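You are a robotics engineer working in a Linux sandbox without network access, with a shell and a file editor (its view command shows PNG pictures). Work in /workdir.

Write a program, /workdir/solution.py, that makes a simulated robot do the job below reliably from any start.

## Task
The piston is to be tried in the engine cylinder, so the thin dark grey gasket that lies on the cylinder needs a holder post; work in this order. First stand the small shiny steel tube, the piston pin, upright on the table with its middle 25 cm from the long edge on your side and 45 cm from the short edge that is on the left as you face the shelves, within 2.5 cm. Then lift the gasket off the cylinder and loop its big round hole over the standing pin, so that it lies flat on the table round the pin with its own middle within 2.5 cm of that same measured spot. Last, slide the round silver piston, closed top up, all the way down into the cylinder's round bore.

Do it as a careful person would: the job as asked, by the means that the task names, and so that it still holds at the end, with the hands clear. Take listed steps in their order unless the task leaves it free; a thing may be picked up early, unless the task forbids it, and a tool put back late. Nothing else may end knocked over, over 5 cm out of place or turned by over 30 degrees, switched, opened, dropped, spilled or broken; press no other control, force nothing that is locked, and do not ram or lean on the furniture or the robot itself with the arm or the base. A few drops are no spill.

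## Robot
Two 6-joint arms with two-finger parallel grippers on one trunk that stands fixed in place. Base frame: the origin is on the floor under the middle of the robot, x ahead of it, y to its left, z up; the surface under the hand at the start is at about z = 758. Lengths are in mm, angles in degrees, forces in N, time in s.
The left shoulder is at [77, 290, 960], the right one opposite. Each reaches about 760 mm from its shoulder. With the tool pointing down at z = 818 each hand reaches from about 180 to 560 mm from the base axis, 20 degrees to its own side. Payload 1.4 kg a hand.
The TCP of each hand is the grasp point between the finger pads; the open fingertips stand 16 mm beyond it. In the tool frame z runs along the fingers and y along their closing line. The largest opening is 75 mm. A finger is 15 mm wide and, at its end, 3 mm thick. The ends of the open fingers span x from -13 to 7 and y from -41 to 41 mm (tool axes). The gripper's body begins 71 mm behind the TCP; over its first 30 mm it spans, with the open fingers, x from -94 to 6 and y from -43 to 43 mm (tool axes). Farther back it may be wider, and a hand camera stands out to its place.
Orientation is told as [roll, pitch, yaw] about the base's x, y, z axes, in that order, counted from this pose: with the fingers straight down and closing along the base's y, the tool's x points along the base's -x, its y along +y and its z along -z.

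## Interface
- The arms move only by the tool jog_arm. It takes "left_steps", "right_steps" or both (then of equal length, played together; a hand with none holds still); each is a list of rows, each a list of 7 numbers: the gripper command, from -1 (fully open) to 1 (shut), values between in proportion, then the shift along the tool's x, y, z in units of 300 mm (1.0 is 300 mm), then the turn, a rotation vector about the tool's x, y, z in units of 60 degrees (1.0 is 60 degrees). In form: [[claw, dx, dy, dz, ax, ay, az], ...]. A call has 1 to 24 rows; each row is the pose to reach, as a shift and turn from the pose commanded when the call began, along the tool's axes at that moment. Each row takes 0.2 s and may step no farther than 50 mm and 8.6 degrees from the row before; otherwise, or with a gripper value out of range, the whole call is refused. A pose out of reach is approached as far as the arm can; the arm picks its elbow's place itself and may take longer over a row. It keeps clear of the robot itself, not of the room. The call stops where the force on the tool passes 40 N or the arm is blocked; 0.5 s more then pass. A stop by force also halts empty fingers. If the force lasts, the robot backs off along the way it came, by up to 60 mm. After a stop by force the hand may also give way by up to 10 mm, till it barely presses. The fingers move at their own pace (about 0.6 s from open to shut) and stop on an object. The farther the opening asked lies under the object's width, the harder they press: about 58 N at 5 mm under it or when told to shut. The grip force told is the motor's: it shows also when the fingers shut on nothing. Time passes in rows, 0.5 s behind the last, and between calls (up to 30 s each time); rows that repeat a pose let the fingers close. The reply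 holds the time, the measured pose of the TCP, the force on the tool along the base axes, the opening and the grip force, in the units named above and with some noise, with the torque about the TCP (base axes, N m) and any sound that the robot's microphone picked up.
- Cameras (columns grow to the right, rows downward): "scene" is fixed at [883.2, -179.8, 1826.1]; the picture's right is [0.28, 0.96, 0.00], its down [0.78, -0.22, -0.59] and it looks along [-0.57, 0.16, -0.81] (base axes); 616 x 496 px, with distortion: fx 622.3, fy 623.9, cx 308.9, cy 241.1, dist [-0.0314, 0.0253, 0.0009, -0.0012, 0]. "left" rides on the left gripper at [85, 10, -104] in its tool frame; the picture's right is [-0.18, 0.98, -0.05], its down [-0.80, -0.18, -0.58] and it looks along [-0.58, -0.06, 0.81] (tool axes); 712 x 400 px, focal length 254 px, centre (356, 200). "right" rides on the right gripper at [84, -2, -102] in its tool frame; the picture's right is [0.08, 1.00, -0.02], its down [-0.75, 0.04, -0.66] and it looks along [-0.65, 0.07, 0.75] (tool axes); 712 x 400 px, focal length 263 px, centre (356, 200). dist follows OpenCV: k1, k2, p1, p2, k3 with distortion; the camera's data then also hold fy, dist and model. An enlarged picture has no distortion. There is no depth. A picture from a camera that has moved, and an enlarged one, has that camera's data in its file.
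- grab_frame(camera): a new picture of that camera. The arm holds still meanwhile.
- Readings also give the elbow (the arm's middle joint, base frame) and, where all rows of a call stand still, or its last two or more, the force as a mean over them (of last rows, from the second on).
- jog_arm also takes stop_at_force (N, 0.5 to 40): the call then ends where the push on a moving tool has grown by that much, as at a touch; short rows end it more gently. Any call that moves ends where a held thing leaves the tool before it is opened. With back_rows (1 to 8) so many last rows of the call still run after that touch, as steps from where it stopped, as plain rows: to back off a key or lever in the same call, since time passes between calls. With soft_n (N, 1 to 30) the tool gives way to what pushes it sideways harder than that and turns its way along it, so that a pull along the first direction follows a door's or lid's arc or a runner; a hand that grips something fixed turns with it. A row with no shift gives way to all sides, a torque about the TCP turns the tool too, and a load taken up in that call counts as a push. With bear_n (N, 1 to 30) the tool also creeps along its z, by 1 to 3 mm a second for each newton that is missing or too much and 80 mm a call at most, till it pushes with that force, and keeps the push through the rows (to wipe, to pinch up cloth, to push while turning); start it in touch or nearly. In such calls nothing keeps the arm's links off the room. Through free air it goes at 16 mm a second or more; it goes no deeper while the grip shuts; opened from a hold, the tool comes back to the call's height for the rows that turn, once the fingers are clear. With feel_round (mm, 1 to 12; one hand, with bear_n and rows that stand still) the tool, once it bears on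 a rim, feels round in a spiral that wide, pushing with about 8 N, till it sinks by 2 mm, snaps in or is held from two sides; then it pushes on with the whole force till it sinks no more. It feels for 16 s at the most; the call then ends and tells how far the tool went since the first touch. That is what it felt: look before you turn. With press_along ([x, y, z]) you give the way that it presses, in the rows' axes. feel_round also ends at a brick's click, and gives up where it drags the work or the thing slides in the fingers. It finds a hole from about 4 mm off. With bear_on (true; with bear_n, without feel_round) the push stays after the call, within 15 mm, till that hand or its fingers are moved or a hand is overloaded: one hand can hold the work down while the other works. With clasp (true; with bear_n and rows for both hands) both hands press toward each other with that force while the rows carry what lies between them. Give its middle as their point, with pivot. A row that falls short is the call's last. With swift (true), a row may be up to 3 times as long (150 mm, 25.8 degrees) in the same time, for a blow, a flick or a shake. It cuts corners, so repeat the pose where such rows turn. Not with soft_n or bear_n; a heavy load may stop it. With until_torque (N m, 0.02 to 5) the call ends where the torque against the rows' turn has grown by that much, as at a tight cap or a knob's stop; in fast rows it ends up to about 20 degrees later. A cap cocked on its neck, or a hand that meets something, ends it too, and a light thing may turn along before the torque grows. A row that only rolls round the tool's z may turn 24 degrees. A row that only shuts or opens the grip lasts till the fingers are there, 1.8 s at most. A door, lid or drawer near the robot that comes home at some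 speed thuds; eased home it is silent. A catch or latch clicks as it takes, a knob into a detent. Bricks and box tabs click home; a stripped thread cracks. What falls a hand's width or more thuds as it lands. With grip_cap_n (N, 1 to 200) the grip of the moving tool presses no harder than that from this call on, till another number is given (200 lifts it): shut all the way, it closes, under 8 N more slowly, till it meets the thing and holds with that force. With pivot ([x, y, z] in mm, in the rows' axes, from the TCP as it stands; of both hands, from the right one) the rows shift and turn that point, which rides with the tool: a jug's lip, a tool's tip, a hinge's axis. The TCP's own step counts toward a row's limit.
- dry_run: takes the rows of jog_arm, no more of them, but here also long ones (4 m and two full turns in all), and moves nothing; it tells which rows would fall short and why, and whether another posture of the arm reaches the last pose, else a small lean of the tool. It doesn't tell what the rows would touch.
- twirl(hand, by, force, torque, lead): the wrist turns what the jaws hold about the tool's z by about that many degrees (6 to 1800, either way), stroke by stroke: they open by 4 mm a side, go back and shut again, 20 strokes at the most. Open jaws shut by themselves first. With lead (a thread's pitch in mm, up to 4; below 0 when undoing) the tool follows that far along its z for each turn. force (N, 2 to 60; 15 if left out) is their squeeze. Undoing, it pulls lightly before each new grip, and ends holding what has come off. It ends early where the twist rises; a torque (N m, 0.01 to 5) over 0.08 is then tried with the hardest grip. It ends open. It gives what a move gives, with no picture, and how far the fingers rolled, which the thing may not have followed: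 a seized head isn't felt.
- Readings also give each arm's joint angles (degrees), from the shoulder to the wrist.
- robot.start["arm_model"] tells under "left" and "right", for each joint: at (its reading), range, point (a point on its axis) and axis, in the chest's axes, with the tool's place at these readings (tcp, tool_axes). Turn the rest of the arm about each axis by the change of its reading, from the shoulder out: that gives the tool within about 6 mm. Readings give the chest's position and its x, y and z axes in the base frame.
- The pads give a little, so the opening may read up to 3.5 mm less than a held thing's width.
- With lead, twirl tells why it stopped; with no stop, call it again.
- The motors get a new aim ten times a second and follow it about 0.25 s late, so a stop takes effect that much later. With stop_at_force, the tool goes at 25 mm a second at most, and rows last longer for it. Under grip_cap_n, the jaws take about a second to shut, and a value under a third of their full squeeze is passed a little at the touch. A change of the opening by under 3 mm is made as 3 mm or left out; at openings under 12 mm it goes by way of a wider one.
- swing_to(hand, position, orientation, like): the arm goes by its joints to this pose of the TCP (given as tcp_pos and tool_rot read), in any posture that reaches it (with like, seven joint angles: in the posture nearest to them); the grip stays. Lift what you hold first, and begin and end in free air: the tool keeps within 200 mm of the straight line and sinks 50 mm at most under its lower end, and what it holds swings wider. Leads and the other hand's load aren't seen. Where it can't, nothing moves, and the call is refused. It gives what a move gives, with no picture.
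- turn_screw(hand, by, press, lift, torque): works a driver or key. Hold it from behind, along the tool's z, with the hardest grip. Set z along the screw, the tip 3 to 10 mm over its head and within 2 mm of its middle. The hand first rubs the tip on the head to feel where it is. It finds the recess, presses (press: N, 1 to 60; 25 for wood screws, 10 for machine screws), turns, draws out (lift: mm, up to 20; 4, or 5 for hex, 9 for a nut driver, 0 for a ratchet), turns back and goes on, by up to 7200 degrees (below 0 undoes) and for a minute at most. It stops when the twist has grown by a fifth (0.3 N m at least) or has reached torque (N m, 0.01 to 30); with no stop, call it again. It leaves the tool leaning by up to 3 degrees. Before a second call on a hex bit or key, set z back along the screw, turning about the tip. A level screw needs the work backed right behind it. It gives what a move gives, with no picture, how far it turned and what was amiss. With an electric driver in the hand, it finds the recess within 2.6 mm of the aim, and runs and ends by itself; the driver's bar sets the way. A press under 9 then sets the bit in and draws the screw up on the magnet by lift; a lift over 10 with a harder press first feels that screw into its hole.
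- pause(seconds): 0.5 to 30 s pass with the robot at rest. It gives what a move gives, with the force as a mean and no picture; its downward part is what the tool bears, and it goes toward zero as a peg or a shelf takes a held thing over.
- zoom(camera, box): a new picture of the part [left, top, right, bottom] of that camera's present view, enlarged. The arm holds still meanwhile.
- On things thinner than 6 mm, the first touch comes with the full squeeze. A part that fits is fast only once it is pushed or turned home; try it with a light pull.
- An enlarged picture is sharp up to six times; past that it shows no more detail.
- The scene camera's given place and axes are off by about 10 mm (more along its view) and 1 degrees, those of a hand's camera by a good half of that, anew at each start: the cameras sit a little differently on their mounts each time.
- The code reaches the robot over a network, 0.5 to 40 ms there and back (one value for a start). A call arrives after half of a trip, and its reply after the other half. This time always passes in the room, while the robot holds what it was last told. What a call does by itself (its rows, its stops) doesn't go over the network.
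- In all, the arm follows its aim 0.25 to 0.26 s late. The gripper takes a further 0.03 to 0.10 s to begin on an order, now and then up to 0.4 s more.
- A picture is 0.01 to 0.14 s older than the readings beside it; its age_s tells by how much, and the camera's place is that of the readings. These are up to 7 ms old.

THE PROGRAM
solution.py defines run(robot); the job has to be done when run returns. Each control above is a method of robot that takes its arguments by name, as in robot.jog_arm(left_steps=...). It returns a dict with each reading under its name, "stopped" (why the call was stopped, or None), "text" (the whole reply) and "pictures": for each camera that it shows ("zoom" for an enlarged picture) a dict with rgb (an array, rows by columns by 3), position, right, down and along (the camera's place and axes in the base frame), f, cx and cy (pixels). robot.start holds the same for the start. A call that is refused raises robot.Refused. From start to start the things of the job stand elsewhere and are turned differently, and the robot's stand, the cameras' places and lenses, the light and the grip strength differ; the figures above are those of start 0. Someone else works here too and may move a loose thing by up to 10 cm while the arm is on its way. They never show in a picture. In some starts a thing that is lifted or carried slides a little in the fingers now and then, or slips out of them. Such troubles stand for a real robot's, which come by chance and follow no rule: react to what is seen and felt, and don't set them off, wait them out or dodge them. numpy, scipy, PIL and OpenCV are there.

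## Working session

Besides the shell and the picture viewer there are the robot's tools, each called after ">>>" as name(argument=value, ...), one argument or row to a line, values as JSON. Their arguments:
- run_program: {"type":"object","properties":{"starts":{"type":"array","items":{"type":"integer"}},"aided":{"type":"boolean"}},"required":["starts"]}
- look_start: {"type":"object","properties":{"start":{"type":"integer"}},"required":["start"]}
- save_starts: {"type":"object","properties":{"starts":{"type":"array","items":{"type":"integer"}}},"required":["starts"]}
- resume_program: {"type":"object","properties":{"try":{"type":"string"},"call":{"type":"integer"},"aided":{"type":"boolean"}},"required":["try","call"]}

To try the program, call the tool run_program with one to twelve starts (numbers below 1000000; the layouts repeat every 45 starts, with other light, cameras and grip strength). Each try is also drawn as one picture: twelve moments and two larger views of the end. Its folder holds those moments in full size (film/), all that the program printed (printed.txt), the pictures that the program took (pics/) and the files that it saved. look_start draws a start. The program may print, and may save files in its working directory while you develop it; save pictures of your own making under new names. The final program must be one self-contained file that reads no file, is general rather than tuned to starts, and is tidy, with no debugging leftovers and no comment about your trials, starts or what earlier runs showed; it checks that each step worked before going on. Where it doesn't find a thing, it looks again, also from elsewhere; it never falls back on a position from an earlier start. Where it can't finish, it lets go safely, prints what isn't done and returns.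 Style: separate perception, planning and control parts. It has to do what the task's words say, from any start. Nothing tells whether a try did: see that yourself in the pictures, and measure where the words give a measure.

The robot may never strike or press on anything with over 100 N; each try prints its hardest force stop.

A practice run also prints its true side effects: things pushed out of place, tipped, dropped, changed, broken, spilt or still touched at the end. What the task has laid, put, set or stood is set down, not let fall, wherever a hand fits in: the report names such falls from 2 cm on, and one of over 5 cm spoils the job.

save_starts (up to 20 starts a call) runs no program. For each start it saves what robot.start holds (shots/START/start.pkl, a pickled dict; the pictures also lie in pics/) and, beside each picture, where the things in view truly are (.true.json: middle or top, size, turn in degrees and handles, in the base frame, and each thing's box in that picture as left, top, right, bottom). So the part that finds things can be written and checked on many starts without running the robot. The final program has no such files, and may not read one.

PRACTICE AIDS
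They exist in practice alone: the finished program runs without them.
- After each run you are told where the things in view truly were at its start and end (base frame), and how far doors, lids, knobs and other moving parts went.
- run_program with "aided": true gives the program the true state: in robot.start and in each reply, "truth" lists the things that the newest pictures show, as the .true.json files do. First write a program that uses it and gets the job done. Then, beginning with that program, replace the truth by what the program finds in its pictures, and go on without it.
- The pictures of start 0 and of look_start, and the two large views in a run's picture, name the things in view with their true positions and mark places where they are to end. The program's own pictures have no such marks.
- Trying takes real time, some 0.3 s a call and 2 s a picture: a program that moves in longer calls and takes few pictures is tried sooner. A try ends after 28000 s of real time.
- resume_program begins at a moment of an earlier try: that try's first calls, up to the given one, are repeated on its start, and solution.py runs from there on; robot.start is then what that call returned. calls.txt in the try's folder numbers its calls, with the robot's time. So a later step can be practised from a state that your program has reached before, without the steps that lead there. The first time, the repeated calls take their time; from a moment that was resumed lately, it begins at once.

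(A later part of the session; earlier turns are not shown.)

```bash
cd /workdir && ls && ls src dev runs && wc -l src/*.py && cat src/00_head.py src/10_*.py
```

```text
__pycache__
build.sh
dev
mont.py
pics
pnp0.py
runs
shots
solution.py
src
src_old1
src_old2
src_old3
src_old4
start0
summ.py
v
dev:
_res.py
ba.py
base.py
drop.py
e1.py
e2.py
e3.py
e4.py
e5.py
e6.py
e7.py
e8.py
e9.py
ev.sh
exp0.txt
exp1.txt
exp2.txt
fr.py
hold.py
lay.py
ld.py
lg.sh
ov.py
peg.py
resume.py
rp.py
sub.py
t.py
wrap.py

runs:
003_start0
004_start0
004_start18
004_start8
005_start8
006_start8
007_start0
007_start18
007_start9
008_start0
008_start18
008_start9
009_start1
009_start11
009_start12
009_start19
009_start2
009_start21
009_start24
009_start27
009_start28
009_start29
009_start4
009_start7
010_start24
011_start27
012_start11
013_start29
014_start0
014_start17
015_start17
016_start0
017_start17
018_start0
018_start17
019_start0
019_start17
020_start0
020_start17
021_start0
022_start0
023_start0
024_start0
025_start0
026_start0
027_start0
028_start0
029_start1
029_start10
029_start17
029_start2
029_start29
029_start3
029_start4
029_start5
029_start6
029_start7
029_start8
029_start9
030_start9
031_start9
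032_start2
033_start8

src:
00_head.py
10_view.py
20_survey.py
30_table.py
35_things.py
40_plan.py
50_control.py
55_bench.py
60_job.py
  170 src/00_head.py
  257 src/10_view.py
  228 src/20_survey.py
   55 src/30_table.py
  305 src/35_things.py
  322 src/40_plan.py
  231 src/50_control.py
  159 src/55_bench.py
  329 src/60_job.py
 2056 total
"""Stand the piston pin on a measured spot, loop the gasket over it, put the piston in the bore.

The file has five parts: geometry, perception, planning, control and the job itself.
Lengths are in mm and angles in degrees; poses are 4 x 4 matrices. The world frame is the
robot's base frame as the cameras find it, with the table's top level at z = TABLE_Z.
"""
import contextlib
import copy
import functools
import itertools
from dataclasses import dataclass, replace

import cv2
import numpy as np
from scipy.spatial.transform import Rotation

TABLE_Z = 760.0
SPOT_FROM_LONG_EDGE = 250.0
SPOT_FROM_SHORT_EDGE = 450.0
SPOT_TOLERANCE = 25.0

HANDS = ("left", "right")
MAX_OPENING = 75.0
EX, EY, EZ = np.eye(3)
TOOL_DOWN = np.diag([-1.0, 1.0, -1.0])


class Setback(Exception):
    """A step did not go as planned; the job looks afresh and decides what to do next."""


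# ======================================================================================
# Geometry
# ======================================================================================

def turn(vector):
    """Rotation matrix of a rotation vector."""
    return cv2.Rodrigues(np.radians(np.asarray(vector, float)))[0]


def turn_vector(rotation):
    return np.degrees(Rotation.from_matrix(rotation).as_rotvec())


def pose(position=(0, 0, 0), rotation=np.eye(3)):
    result = np.eye(4)
    result[:3, :3], result[:3, 3] = rotation, position
    return result


def inverse(frame):
    return pose(-frame[:3, :3].T @ frame[:3, 3], frame[:3, :3].T)


def carry(frame, points):
    """Points given in a frame, expressed in that frame's parent."""
    return np.asarray(points, float) @ frame[:3, :3].T + frame[:3, 3]


def shifted(frame, shift):
    return pose(frame[:3, 3] + shift, frame[:3, :3])


def nudged(frame, change):
    """The frame shifted by change[:3] and turned about its own origin by change[3:]."""
    return pose(frame[:3, 3] + change[:3], turn(change[3:]) @ frame[:3, :3])


def difference(goal, frame):
    """The change that nudges the frame onto the goal."""
    return np.r_[goal[:3, 3] - frame[:3, 3], turn_vector(goal[:3, :3] @ frame[:3, :3].T)]


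def attitude(yaw, lean=0.0, side=0.0):
    """Tool rotation: heading yaw, fingers swung ahead of straight down by lean, aside by side."""
    return turn(yaw * EZ) @ turn(-lean * EY) @ turn(side * EX) @ TOOL_DOWN


def length(vectors):
    return np.linalg.norm(vectors, axis=-1)


def unit(vectors):
    return vectors / np.maximum(length(vectors), 1e-9)[..., None]


def heading(vector):
    return np.degrees(np.arctan2(vector[1], vector[0]))


def level(yaw):
    """Level unit vectors with these headings."""
    angle = np.radians(yaw)
    return np.stack([np.cos(angle), np.sin(angle), np.zeros_like(angle)], -1)


def wrapped(angle):
    return (angle + 180.0) % 360.0 - 180.0


def angle_between(a, b):
    return np.degrees(np.arccos(np.clip(unit(a) @ unit(b), -1.0, 1.0)))


def box_distance(points, low, high):
    """Distance of points from an upright box; negative inside."""
    beyond = np.maximum(low - points, points - high)
    return length(np.maximum(beyond, 0)) + np.minimum(beyond.max(-1), 0)


class Linkage:
    """An arm's nominal kinematics, as its motors read them."""

    JOINTS = [0, 1, 3, 4, 5, 6]
    STRAIGHTEST_ELBOW = 22.0

    def __init__(self, start, hand):
        model, chest = start["arm_model"][hand], np.array(start["chest position"])
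        self.home = np.array(model["at"])[self.JOINTS]
        self.points = np.array(model["point"])[self.JOINTS] + chest
        self.axes = unit(np.array(model["axis"])[self.JOINTS])
        tool_axes = Rotation.from_matrix(np.array(model["tool_axes"]).T).as_matrix()
        self.tool = pose(chest + model["tcp"], tool_axes)
        self.low, self.high = (np.array(model["range"])[self.JOINTS] + [3.0, -3.0]).T
        self.low[2] = self.STRAIGHTEST_ELBOW

    def chain(self, joints):
        """The tool's pose, and a point on and the direction of each joint's axis."""
        rotation, shift = np.eye(3), np.zeros(3)
        points, axes = np.empty((6, 3)), np.empty((6, 3))
        for i, angle in enumerate(joints - self.home):
            points[i], axes[i] = rotation @ self.points[i] + shift, rotation @ self.axes[i]
            rotation = rotation @ turn(angle * self.axes[i])
            shift = points[i] - rotation @ self.points[i]
        return pose(shift, rotation) @ self.tool, points, axes

    def forward(self, joints):
        return self.chain(joints)[0]

    def solve(self, goal, seed, forward=None, slack=0.0, stray=0.2):
        """Joint angles at which `forward` gives the goal, or None.

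        Slack widens the joints' ranges; the tool's rotation may stray from the goal's that far.
        """
        low, high, lever = self.low - slack, self.high + slack, np.r_[1.0, 1.0, 1.0, 0.4, 0.4, 0.4]
        joints = np.clip(seed, low, high)
        for _ in range(25):
            tool, points, axes = self.chain(joints)
            error = difference(goal, forward(joints) if forward else tool)
            slope, free = joint_slopes(tool[:3, 3], points, axes) * lever[:, None], np.ones(6)
            for _ in range(2):
                slope = slope * free
                step = np.linalg.solve(slope.T @ slope + 1e-4 * np.eye(6), slope.T @ (error * lever))
                free = np.where(step > 0, joints < high, joints > low)
            step *= 25.0 / max(np.abs(step).max(), 25.0)
            before, joints = joints, np.clip(joints + step, low, high)
            if np.abs(joints - before).max() < 0.01:
                break
        return joints if length(error[:3]) < 1.0 and length(error[3:]) < stray else None

    def room(self, joints):
        """How far the nearest joint is from the end of its range."""
        return min((joints - self.low).min(), (self.high - joints).min())


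def joint_slopes(position, points, axes):
    """Shift and turn of a point on the hand per degree of each joint."""
    return np.vstack([np.radians(np.cross(axes, position - points)).T, axes.T])


# ======================================================================================
# Perception: pictures and edges
# ======================================================================================

def gripper_hulls(opening):
    """Corners of convex bodies that enclose the fingers and the palm, in the tool frame."""
    ends = [(7, 0, 16), (7, 3.5, 16), (-5, 0, 16), (-5, 3.5, 16)]
    knees = [(7, 0, -11), (7, 8.5, -11), (-30, 0, -11), (-30, 6, -11)]
    roots = [(7, 2, -65), (7, 27, -65), (7, 27, -52), (-75, 2, -52), (-75, 12, -52)]
    fingers = [(np.array(part) + opening / 2 * EY) * [1, side, 1]
               for part in (ends + knees, knees + roots) for side in (1, -1)]
    half = max(opening / 2 + 27, 45)
    return fingers + [np.array(list(itertools.product((7, -94), (-half, half), (-53, -110))))]


class Station:
    """Where a camera stood for one or more pictures. The survey keeps `pose` up to date."""

    def __init__(self, camera, picture, posture=None):
        axes = np.array([picture["right"], picture["down"], picture["along"]]).T
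        self.camera = camera
        self.stated = pose(picture["position"], Rotation.from_matrix(axes).as_matrix())
        self.pose = self.stated
        self.posture = posture
        self.own_error = np.zeros(6)


class View:
    """An undistorted picture with its camera's geometry."""

    def __init__(self, station, picture):
        self.station = station
        self.lens = np.array([[picture["f"], 0, picture["cx"] - 0.5],
                              [0, picture.get("fy", picture["f"]), picture["cy"] - 0.5],
                              [0, 0, 1]])
        self.rgb = np.ascontiguousarray(picture["rgb"], np.uint8)
        self.free = np.full(self.rgb.shape[:2], 255, np.uint8)
        if picture.get("dist") is not None:
            distortion = np.array(picture["dist"], float)
            self.rgb = cv2.undistort(self.rgb, self.lens, distortion)
            self.free = cv2.undistort(self.free, self.lens, distortion)
        self.free = cv2.erode(np.uint8(self.free == 255), np.ones((5, 5)), borderValue=0)

    @property
    def eye(self):
        return self.station.pose[:3, 3]

    def project(self, points):
        local = (np.asarray(points, float) - self.eye) @ (self.station.pose[:3, :3] @ self.lens.T)
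        return np.where(local[..., 2:] > 1, local[..., :2] / np.maximum(local[..., 2:], 1), -1e4)

    def rays(self, pixels):
        pixels = np.concatenate([pixels, np.ones_like(pixels[..., :1])], -1)
        return pixels @ (self.station.pose[:3, :3] @ np.linalg.inv(self.lens)).T

    def on_plane(self, pixels, z=TABLE_Z):
        rays = self.rays(pixels)
        return self.eye + rays * (z - self.eye[2]) / rays[..., 2:]

    def pixels_per_mm(self, points):
        return self.lens[0, 0] / np.maximum((points - self.eye) @ self.station.pose[:3, 2], 1)

    def hide(self, corners, margin=0):
        """Mark the pixels that a convex body covers."""
        pixels = self.project(corners)
        pixels = pixels[pixels[:, 0] > -1e4]
        if len(pixels) > 2:
            hull = cv2.convexHull(np.clip(pixels, -5000, 5000).round().astype(np.int32))
            cv2.fillConvexPoly(self.free, hull, 0)
            cv2.polylines(self.free, [hull], True, 0, 2 * int(margin) + 1)

    def only(self, corners):
        """This view with all but the pixels of a convex body hidden."""
        part = copy.copy(self)
        part.free = self.free.copy()
        part.hide(corners)
        part.free ^= self.free
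        return part

    def shows(self, points):
        return sample(self.free, self.project(points), cv2.INTER_NEAREST) > 0

    def tone(self):
        """Logarithmic brightness and two colour contrasts, which the exposure hardly changes."""
        red, green, blue = cv2.split(np.log(self.rgb.astype(np.float32) + 12))
        colour = cv2.GaussianBlur(np.dstack([red - blue, red - green]), (0, 0), 0.6)
        return np.dstack([(red + green + blue) / 3, colour])

    def tensor(self):
        """Products of the colour gradients: xx, xy and yy."""
        smooth = cv2.GaussianBlur(self.tone, (0, 0), 0.5)
        dx, dy = (cv2.Sobel(smooth, cv2.CV_32F, *order, scale=0.125) for order in ((1, 0), (0, 1)))
        return np.dstack([(dx * dx).sum(2), (dx * dy).sum(2), (dy * dy).sum(2)])

    def edges(self):
        """The pixels that lie on edges, with their normals and strengths."""
        xx, xy, yy = cv2.split(self.tensor)
        gap, angle = np.hypot(xx - yy, 2 * xy), np.arctan2(2 * xy, xx - yy) / 2
        strength = np.sqrt((xx + yy + gap) / 2) - np.sqrt(np.maximum(xx + yy - gap, 0) / 2)
        chosen = np.nonzero((strength > 0.015) & (self.free > 0))
        pixels, here = np.c_[chosen[1], chosen[0]], strength[chosen]
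        normals = np.c_[np.cos(angle[chosen]), np.sin(angle[chosen])]
        before, after = sample(strength, pixels - normals), sample(strength, pixels + normals)
        peak = (here >= before) & (here > after)
        fraction = (after - before)[peak] / (2 * (2 * here - before - after)[peak])
        return pixels[peak] + fraction[:, None] * normals[peak], normals[peak], here[peak]

    def edges_on_plane(self, z, farthest=1500.0):
        """The edges as they would lie at this height: places, short runs along them, strengths."""
        pixels, normals, strength = self.edges
        below = -unit(self.rays(pixels))[:, 2] > max(abs(self.eye[2] - z) / farthest, 0.2)
        places = self.on_plane(pixels[below], z)
        runs = self.on_plane(pixels[below] + normals[below, ::-1] * [1, -1], z) - places
        return places, runs, strength[below]

    def edge_strength(self, pixels, normals):
        """How much faster the colour changes along the normals than across them."""
        xx, xy, yy = np.moveaxis(sample(self.tensor, pixels), -1, 0)
        nx, ny = normals[..., 0], normals[..., 1]
        along = np.maximum(xx * nx * nx + 2 * xy * nx * ny + yy * ny * ny, 0)
        return np.maximum(np.sqrt(along) - np.sqrt(np.maximum(xx + yy - along, 0)), 0)

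    def trace(self, points, tangents):
        """Pixels and picture normals of edge points."""
        pixels = self.project(points)
        run = unit(self.project(points + 0.1 * tangents) - pixels)
        return pixels, np.stack([run[..., 1], -run[..., 0]], -1)


def sample(image, pixels, method=cv2.INTER_LINEAR):
    """The image's values at any array of pixels; zero outside."""
    flat = np.asarray(pixels, np.float32).reshape(-1, 2)
    rows = np.zeros(((len(flat) // 1024 + 1) * 1024, 2), np.float32)
    rows[:len(flat)] = flat
    values = cv2.remap(image, rows.reshape(-1, 1024, 2), None, method)
    return values.reshape(len(rows), -1)[:len(flat)].reshape(pixels.shape[:-1] + image.shape[2:])


class Chart:
    """A level grid onto which pictures are rectified. Columns run along x and rows along y."""

    def __init__(self, low, high, cell):
        self.low, self.cell = np.array(low, float), cell
        self.size = tuple(int(n) for n in (np.array(high) - self.low) / cell)

    def homography(self, view, z=TABLE_Z):
        origin = np.r_[self.low, z] - view.eye
        basis = np.c_[self.cell * EX, self.cell * EY, origin]
        return view.lens @ view.station.pose[:3, :3].T @ basis

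    def draw(self, view, image, z=TABLE_Z):
        return cv2.warpPerspective(image, self.homography(view, z), self.size,
                                   flags=cv2.INTER_LINEAR | cv2.WARP_INVERSE_MAP)

    def cover(self, view, usable, coarsest, z=TABLE_Z):
        """The cells that usable pixels show, with no more than `coarsest` mm to a pixel."""
        x = np.float32(self.low[0] - view.eye[0] + self.cell * np.arange(self.size[0]))[None]
        y = np.float32(self.low[1] - view.eye[1] + self.cell * np.arange(self.size[1]))[:, None]
        height, along = view.eye[2] - z, view.station.pose[:3, 2]
        ahead = x * along[0] + y * along[1] - height * along[2] > 10
        fine = x * x + y * y + height ** 2 < coarsest * height * view.lens[0, 0]
        return ahead & fine & (self.draw(view, np.float32(usable), z) > 0.99)

    def places(self, cells, z=TABLE_Z):
        flat = self.low + self.cell * np.asarray(cells, float)
        return np.concatenate([flat, np.full_like(flat[..., :1], z)], -1)


def polyline(corners, spacing, closed=False, trim=0.0):
    """Edge points and tangents along straight lines through the corners."""
    corners = np.array(corners, float)
    ends = np.roll(corners, -1, 0) if closed else corners[1:]
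    points, tangents = [], []
    for a, b in zip(corners, ends):
        span = length(b - a) - 2 * trim
        count = max(1, round(span / spacing))
        points += [a + unit(b - a) * (trim + span * (i + 0.5) / count) for i in range(count)]
        tangents += [unit(b - a)] * count
    return np.array(points), np.array(tangents)


def circle(radius, count, centre=(0, 0, 0)):
    """Edge points and tangents round a level circle."""
    angles = np.arange(count) * 360.0 / count
    return centre + radius * level(angles), level(angles + 90)


def joined(*parts):
    return tuple(np.concatenate(columns) for columns in zip(*parts))


def edge_evidence(view, points, tangents, faint=0.03):
    """From 0 to 1, how clearly each edge point shows; and whether it is in view at all."""
    pixels, normals = view.trace(points, tangents)
    strength = view.edge_strength(pixels, normals)
    shown = sample(view.free, pixels, cv2.INTER_NEAREST) > 0
    return shown * strength ** 2 / (strength ** 2 + faint ** 2), shown


def nearest_edges(view, pixels, normals, reach):
    """Offsets along the normals to the best edge within reach (pixels), and its strength."""
    steps = np.arange(-np.ceil(2 * reach) - 1, np.ceil(2 * reach) + 2) / 2
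    line = pixels[:, None] + steps[:, None] * normals[:, None]
    beside = normals[:, None, ::-1] * [1, -1]
    profile = np.mean([view.edge_strength(line + k * beside, normals[:, None])
                       for k in (-1, 0, 1)], 0)
    before, here, after = profile[:, :-2], profile[:, 1:-1], profile[:, 2:]
    peaks = np.where((here >= before) & (here > after), here, 0)
    merit = peaks / (peaks + 0.08) * np.exp(-(steps[1:-1] / reach) ** 2)
    best = np.arange(len(pixels)), merit.argmax(1)
    bend = np.maximum(2 * here[best] - before[best] - after[best], 1e-6)
    fraction = np.clip((after[best] - before[best]) / (2 * bend), -0.5, 0.5)
    return steps[1:-1][best[1]] + fraction / 2, peaks[best]


def fit_edges(views, outline, guess, spread, reaches):
    """Fit a shape's parameters to the edges in the views.

    outline(parameters, view) gives edge points, their tangents and which of them face the view.
    `spread` is the guess's uncertainty, and `reaches` says how far (mm) edges are sought in each
    round. Returns the parameters and, for each view, the share of the outline that is in view
    and the share of that part which lies on edges.
    """
    guess, spread = np.array(guess, float), np.array(spread, float)
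    free = np.flatnonzero(spread)
    values, shares = guess.copy(), np.zeros((len(views), 2))
    for reach in reaches:
        slopes, misses, weights = [np.zeros((0, len(free)))], [np.zeros(0)], [np.zeros(0)]
        for index, view in enumerate(views):
            points, tangents, facing = outline(values, view)
            used = facing & view.shows(points)
            shares[index] = used.sum() / max(facing.sum(), 1), 0
            if used.sum() < 5:
                continue
            pixels, normals = view.trace(points[used], tangents[used])
            scale = np.median(view.pixels_per_mm(points[used]))
            offsets, strength = nearest_edges(view, pixels, normals, max(reach * scale, 1.5))
            noise = np.hypot(0.35, 0.25 * reach * scale)
            moved = [view.project(outline(values + 0.01 * spread * row, view)[0][used])
                     for row in np.eye(len(values))[free]]
            slopes.append(((np.array(moved) - pixels) * normals).sum(2).T / 0.01 / noise)
            misses.append(offsets / noise)
            weights.append(strength ** 2 / (strength ** 2 + 0.03 ** 2))
            near = np.abs(offsets) < np.hypot(0.8, 0.4 * scale)
            shares[index, 1] = np.mean(near & (strength > 0.02))
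        slope, miss, weight = map(np.concatenate, (slopes, misses, weights))
        prior, step = (values - guess)[free] / spread[free], np.zeros(len(free))
        for _ in range(5):
            weighted = slope.T * (0.3 * weight / (1 + (miss - slope @ step) ** 2))
            step = np.linalg.solve(weighted @ slope + np.eye(len(free)), weighted @ miss - prior)
        values[free] += step * spread[free]
    return values, shares
```

```bash
cd /workdir && cat src/20_survey.py src/30_*.py
```

```text
# ======================================================================================
# Perception: where the hands and cameras truly are
# ======================================================================================

@dataclass
class Posture:
    """An arm's joints as read, how far each has slipped in its play, and the gripper's opening."""

    joints: np.ndarray
    play: np.ndarray
    opening: float


class TrueArm:
    """Maps an arm's readings to the pose that its hand truly has.

    The errors are the base's pose, each joint's zero, each joint's sag under its gravity torque
    and the camera's pose on the wrist. The fingers are placed by where the camera sees them.
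    """

    PLAY = np.array([0.14, 0.03, 0.01, 0.01, 0.055, 0.03])
    USUAL = np.r_[np.zeros(12), 0, 0.04, 0.07, 0.3, 0.1, 0, np.zeros(6)]
    SPREAD = np.r_[5, 5, 12, 0.5, 1, 2, 0.01, 1.5, 1.5, 3, 2.5, 3,
                   0.001, 0.04, 0.06, 0.2, 0.3, 0.001, 5, 5, 6, 0.6, 0.6, 0.6]
    LINK_WEIGHTS = np.array([0.0, 13.0, 7.5, 4.0, 4.0, 5.0])

    def __init__(self, linkage, picture):
        self.linkage = linkage
        self.errors = self.USUAL.copy()
        self.stated_mount = inverse(linkage.tool) @ Station("", picture).stated
        self.tool_in_camera = inverse(self.stated_mount)

    def camera(self, posture, stated=None):
        """The camera's true pose, and its slopes with respect to the errors."""
        tool, points, axes = self.linkage.chain(posture.joints)
        stated = tool @ self.stated_mount if stated is None else stated
        centres = np.vstack([points[1:], carry(tool, (-44, 0, -90))])
        torques = np.array([np.cross(self.LINK_WEIGHTS[i:] @ (centres[i:] - points[i]), -EZ)
                            @ axes[i] for i in range(6)]) / 1000
        base, zero, sag, mount = self.errors.reshape(4, 6)
        to_world = np.kron(np.eye(2), tool[:3, :3])
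        bent = self.linkage.forward(posture.joints + posture.play + zero + sag * torques)
        footing = nudged(pose(points[0]), base) @ pose(-points[0])
        true = footing @ bent @ inverse(tool) @ nudged(stated, to_world @ mount)
        by_joint = joint_slopes(stated[:3, 3], points, axes)
        by_base = np.c_[np.eye(6, 3), joint_slopes(true[:3, 3], points[:1], np.eye(3))]
        return true, np.c_[by_base, by_joint, by_joint * torques, to_world]

    def tool(self, joints, play=0.0):
        return self.camera(Posture(joints, play, 0.0))[0] @ self.tool_in_camera

    def solve(self, goal, seed, play=0.0, **leeway):
        """The readings at which the tool truly has this pose, or None."""
        return self.linkage.solve(goal, seed, lambda joints: self.tool(joints, play), **leeway)


def finger_outline(opening):
    """The outer edges and the tips of the fingers' front faces, in the tool frame."""
    parts = []
    for side in (1, -1):
        tip, start, knee, root = (np.array([(6.5, 1.5, 16), (7, 2.55, 15), (7, 7.4, -11.6),
                                            (7, 22.7, -48)]) + opening / 2 * EY) * [1, side, 1]
        parts += [polyline([start, knee, root], 1.9), ([tip, tip], [EY, EY])]
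    return joined(*parts)


def find_fingers(views, stated_mount):
    """The tool's pose in the frame of its camera, from pictures of the open fingers."""
    points, tangents = finger_outline(MAX_OPENING)
    stated = inverse(stated_mount)
    sight = unit(16 * EZ - stated_mount[:3, 3])
    grid = itertools.product(np.arange(-14, 14.1, 2), np.arange(-14, 14.1, 0.7), range(-18, 19, 2))
    shifts = np.array(list(grid)) @ np.array([np.cross(EY, sight), EY, sight])
    evidence = 0
    for view in views[:3]:
        tool = view.station.pose @ stated
        evidence += edge_evidence(view, carry(tool, points[::2] + shifts[:, None]),
                                  tangents[::2] @ tool[:3, :3].T, 0.06)[0].mean(1)

    def outline(change, view):
        tool = view.station.pose @ stated @ nudged(np.eye(4), change)
        return carry(tool, points), tangents @ tool[:3, :3].T, np.ones(len(points), bool)

    change, shares = fit_edges(views, outline, np.r_[shifts[evidence.argmax()], 0, 0, 0],
                               [5, 5, 5, 0.4, 0.3, 0.4], (2, 2, 1, 0.7, 0.5))
    dbg('fingers', change, shares[:, 1])  #DBG
    if np.median(shares[:, 1]) < 0.5:
        raise Setback("a hand's camera does not show its fingers")
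    return stated @ nudged(np.eye(4), change)


class Survey:
    """Calibrates arms and cameras by matching the table's wood grain between pictures."""

    CHART = Chart((60, -560), (860, 740), 1.5)
    PATCH = 18
    MOST_VIEWS = 32
    OWN_SPREAD = np.array([0.3, 0.3, 0.3, 0.06, 0.06, 0.06])

    def __init__(self, arms):
        self.arms = arms
        self.views, self.matches = [], {}

    def place(self, station):
        """Bring a station's pose up to date; returns its slopes by its arm's errors."""
        true, slopes = self.arms[station.camera].camera(station.posture, station.stated)
        station.pose = nudged(true, station.own_error)
        return slopes

    def add(self, view, rough):
        """Tie a new wide picture to the earlier ones; `rough` if it may be centimetres off."""
        if len(self.views) == self.MOST_VIEWS:
            return
        self.views.append(view)
        for reach in (26, 14, 7) if rough else (7,):
            self.rematch(len(self.views) - 1, reach, {})
            self.adjust((30, 15, 8, 4, 3) if reach > 20 else (6, 3, 2))

    def polish(self):
        """Match all pictures again at their present poses."""
        grains = {}
        for index in range(1, len(self.views)):
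            self.rematch(index, 8, grains)
        self.adjust((4, 3, 2, 2))

    def grain(self, view):
        """The band-passed grain on the chart, and where it is free of other things."""
        cover = self.CHART.cover(view, view.free & (view.rgb.max(2) < 250), 4.0)
        tone = self.CHART.draw(view, cv2.GaussianBlur(view.tone[..., 0], (0, 0), 0.6))

        def band(mask):
            fine, coarse = (cv2.GaussianBlur(tone * mask, (0, 0), s)
                            / (cv2.GaussianBlur(mask, (0, 0), s) + 1e-6) for s in (1, 4))
            return (fine - coarse) * mask

        plain = cover & (np.abs(band(np.float32(cover))) < 0.16)
        plain = cv2.erode(np.float32(plain), np.ones((7, 7)))
        return band(plain), plain

    def partners(self, index, count=6):
        """The earlier pictures that share the most table with this one."""
        columns, rows = (np.arange(0, n, 24) for n in self.CHART.size)
        places = self.CHART.places(np.dstack(np.meshgrid(columns, rows)))
        near = [view.shows(places) & (length(places - view.eye) < 2 * view.lens[0, 0])
                for view in self.views[:index + 1]]
        return np.argsort([-(near[index] & other).sum() for other in near[:-1]])[:count]

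    def rematch(self, index, reach, grains):
        self.matches = {pair: found for pair, found in self.matches.items() if pair[1] != index}
        for other in self.partners(index):
            for key in {index, other} - set(grains):
                grains[key] = self.grain(self.views[key])
            found = self.match(grains[other], grains[index], reach)
            if len(found) >= 5:
                first, second, weights = map(np.array, zip(*found))
                self.matches[other, index] = (self.views[other].project(self.CHART.places(first)),
                                              self.views[index].project(self.CHART.places(second)),
                                              weights)

    def match(self, first, second, reach, stride=22):
        """Pairs of cells with the same grain, each with a weight that is low along the grain."""
        half, rim, found = self.PATCH, self.PATCH + reach, []
        shared = cv2.boxFilter(first[1] * second[1], -1, (2 * half + 1,) * 2)
        for row, column in np.argwhere(shared[rim:-rim:stride, rim:-rim:stride] > 0.9) * stride + rim:
            patch = first[0][row - half:row + half + 1, column - half:column + half + 1]
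            area = second[0][row - rim:row + rim + 1, column - rim:column + rim + 1]
            likeness = cv2.matchTemplate(area, patch, cv2.TM_CCOEFF_NORMED)
            _, best, _, (u, v) = cv2.minMaxLoc(likeness)
            if best < 0.65 or min(u, v) == 0 or max(u, v) == 2 * reach:
                continue
            n = likeness[v - 1:v + 2, u - 1:u + 2].astype(float)
            mixed = (n[0, 2] + n[2, 0] - n[0, 0] - n[2, 2]) / 4
            bend = np.array([[2 * best - n[1, 0] - n[1, 2], mixed],
                             [mixed, 2 * best - n[0, 1] - n[2, 1]]])
            sharpness, directions = np.linalg.eigh(bend)
            if sharpness[0] > 1e-4:
                rest = np.linalg.solve(bend, [(n[1, 2] - n[1, 0]) / 2, (n[2, 1] - n[0, 1]) / 2])
                noise = self.CHART.cell * np.sqrt((1 - best) / sharpness / 40 + 0.08 ** 2)
                found.append(((column, row), np.clip(rest, -1, 1) + (column + u, row + v) - reach,
                              directions.T / noise[:, None]))
        return found

    @staticmethod
    def table_slopes(view, places):
        """How the table points under fixed pixels move with the camera's shift and turn."""
        rays = places - view.eye
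        moves = np.concatenate([np.broadcast_to(np.eye(3), (len(rays), 3, 3)),
                                np.radians(np.cross(np.eye(3), rays[:, None]))], 1)
        moves = moves - moves[..., 2:] * (rays / rays[:, 2:])[:, None]
        return moves[..., :2].transpose(0, 2, 1)

    def adjust(self, tolerances):
        """Robust least squares over the arms' errors and each station's own."""
        stations = [view.station for view in self.views]
        size, own = len(TrueArm.USUAL), 6 * len(stations)
        usual = np.r_[np.zeros(own), TrueArm.USUAL, TrueArm.USUAL]
        spread = np.concatenate([self.OWN_SPREAD] * len(stations) + [TrueArm.SPREAD] * 2)
        for tolerance in tolerances:
            link = np.eye(own, len(usual))
            for i, station in enumerate(stations):
                first = own + size * HANDS.index(station.camera)
                link[6 * i:6 * i + 6, first:first + size] = self.place(station)
            normal, gradient = np.zeros((own, own)), np.zeros(own)
            self.stats = {}  #DBG
            for (i, j), (first, second, weights) in self.matches.items():
                a, b = self.views[i], self.views[j]
                places = a.on_plane(first)
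                miss = (weights @ (places - b.on_plane(second))[:, :2, None])[..., 0]
                slope = weights @ np.dstack([self.table_slopes(a, places),
                                             -self.table_slopes(b, places)])
                trust = (1 + (miss ** 2).sum(1) / tolerance ** 2) ** -0.5
                slope = (slope * trust[:, None, None]).reshape(-1, 12)
                both = np.r_[6 * i:6 * i + 6, 6 * j:6 * j + 6]
                normal[np.ix_(both, both)] += slope.T @ slope
                gradient[both] += slope.T @ (miss * trust[:, None]).ravel()
                self.stats[i, j] = (len(miss), (length(miss) < 4).sum())  #DBG
            values = np.concatenate([s.own_error for s in stations]
                                    + [self.arms[hand].errors for hand in HANDS])
            values -= np.linalg.solve(link.T @ normal @ link + np.diag(spread ** -2),
                                      link.T @ gradient + (values - usual) / spread ** 2)
            for station, error in zip(stations, values[:own].reshape(-1, 6)):
                station.own_error = error
            for hand, errors in zip(HANDS, values[own:].reshape(2, -1)):
                self.arms[hand].errors = errors
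        for station in stations:
            self.place(station)


# ======================================================================================
# Perception: the table's edges
# ======================================================================================

EDGE_BEYOND_WOOD = 2.0


def rim_points(view):
    """Places where the brown top meets the table's pale grey rim, with their outward normals."""
    places, runs, _ = view.edges_on_plane(TABLE_Z, 3.2 * view.lens[0, 0])
    normals = unit(np.cross(runs, EZ))
    probes = places[:, None] + np.array([-9, -7, -5, 4, 6, 8])[:, None] * normals[:, None]
    tones = sample(view.tone, view.project(probes))
    brighter, redder = (tones[:, 3:].mean(1) - tones[:, :3].mean(1)).T[:2]
    outward = -np.sign(redder)
    chosen = view.shows(probes).all(1) & (np.abs(redder) > 0.1) & (brighter * outward > -0.1)
    return places[chosen], (normals * outward[:, None])[chosen]


def best_rim_line(sightings, yaw):
    """Among lines with this outward heading, the best supported: its support and its points.

    Support is the length along which the rim was seen, counted more where views agree on it.
    """
    outward, along = level(yaw), level(yaw + 90)
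    facing = [places[normals @ outward > 0.96] for places, normals in sightings]
    offsets, stretches = np.arange(-900, 1100, 2.5), np.arange(-1200, 1200, 25)
    counts = 0
    for places in facing:
        seen = np.histogram2d(places @ outward, places @ along, (offsets, stretches))[0]
        counts += cv2.boxFilter(seen, -1, (1, 3), normalize=False) > 3
    support = 25 * np.minimum(counts, 3).sum(1) / 3
    points = np.concatenate(facing)
    return support.max(), points[np.abs(points @ outward - offsets[support.argmax()] - 1.25) < 6]


def find_table_corner(views):
    """The frame at the near left corner, x along the long edge and y across the table, or None."""
    sightings = [rim_points(view) for view in views]

    def edges(yaw):
        return best_rim_line(sightings, yaw - 90), best_rim_line(sightings, yaw + 180)

    yaw = max(np.arange(-150, -30, 0.5), key=lambda a: np.prod([line[0] for line in edges(a)]))
    (long_support, long_edge), (short_support, short_edge) = edges(yaw)
    dbg('table', yaw, long_support, short_support)  #DBG
    if min(long_support, short_support) < 130:
        return None
    spans = np.vstack([long_edge - long_edge.mean(0), np.cross(short_edge - short_edge.mean(0), EZ)])
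    run, stray = spans @ level(yaw), spans @ level(yaw + 90)
    rotation = turn((yaw + np.degrees(run @ stray / (run @ run))) * EZ)
    inside = np.median(short_edge @ rotation[:, 0]), np.median(long_edge @ rotation[:, 1])
    return pose(rotation @ np.r_[np.array(inside) - EDGE_BEYOND_WOOD, TABLE_Z], rotation)
```

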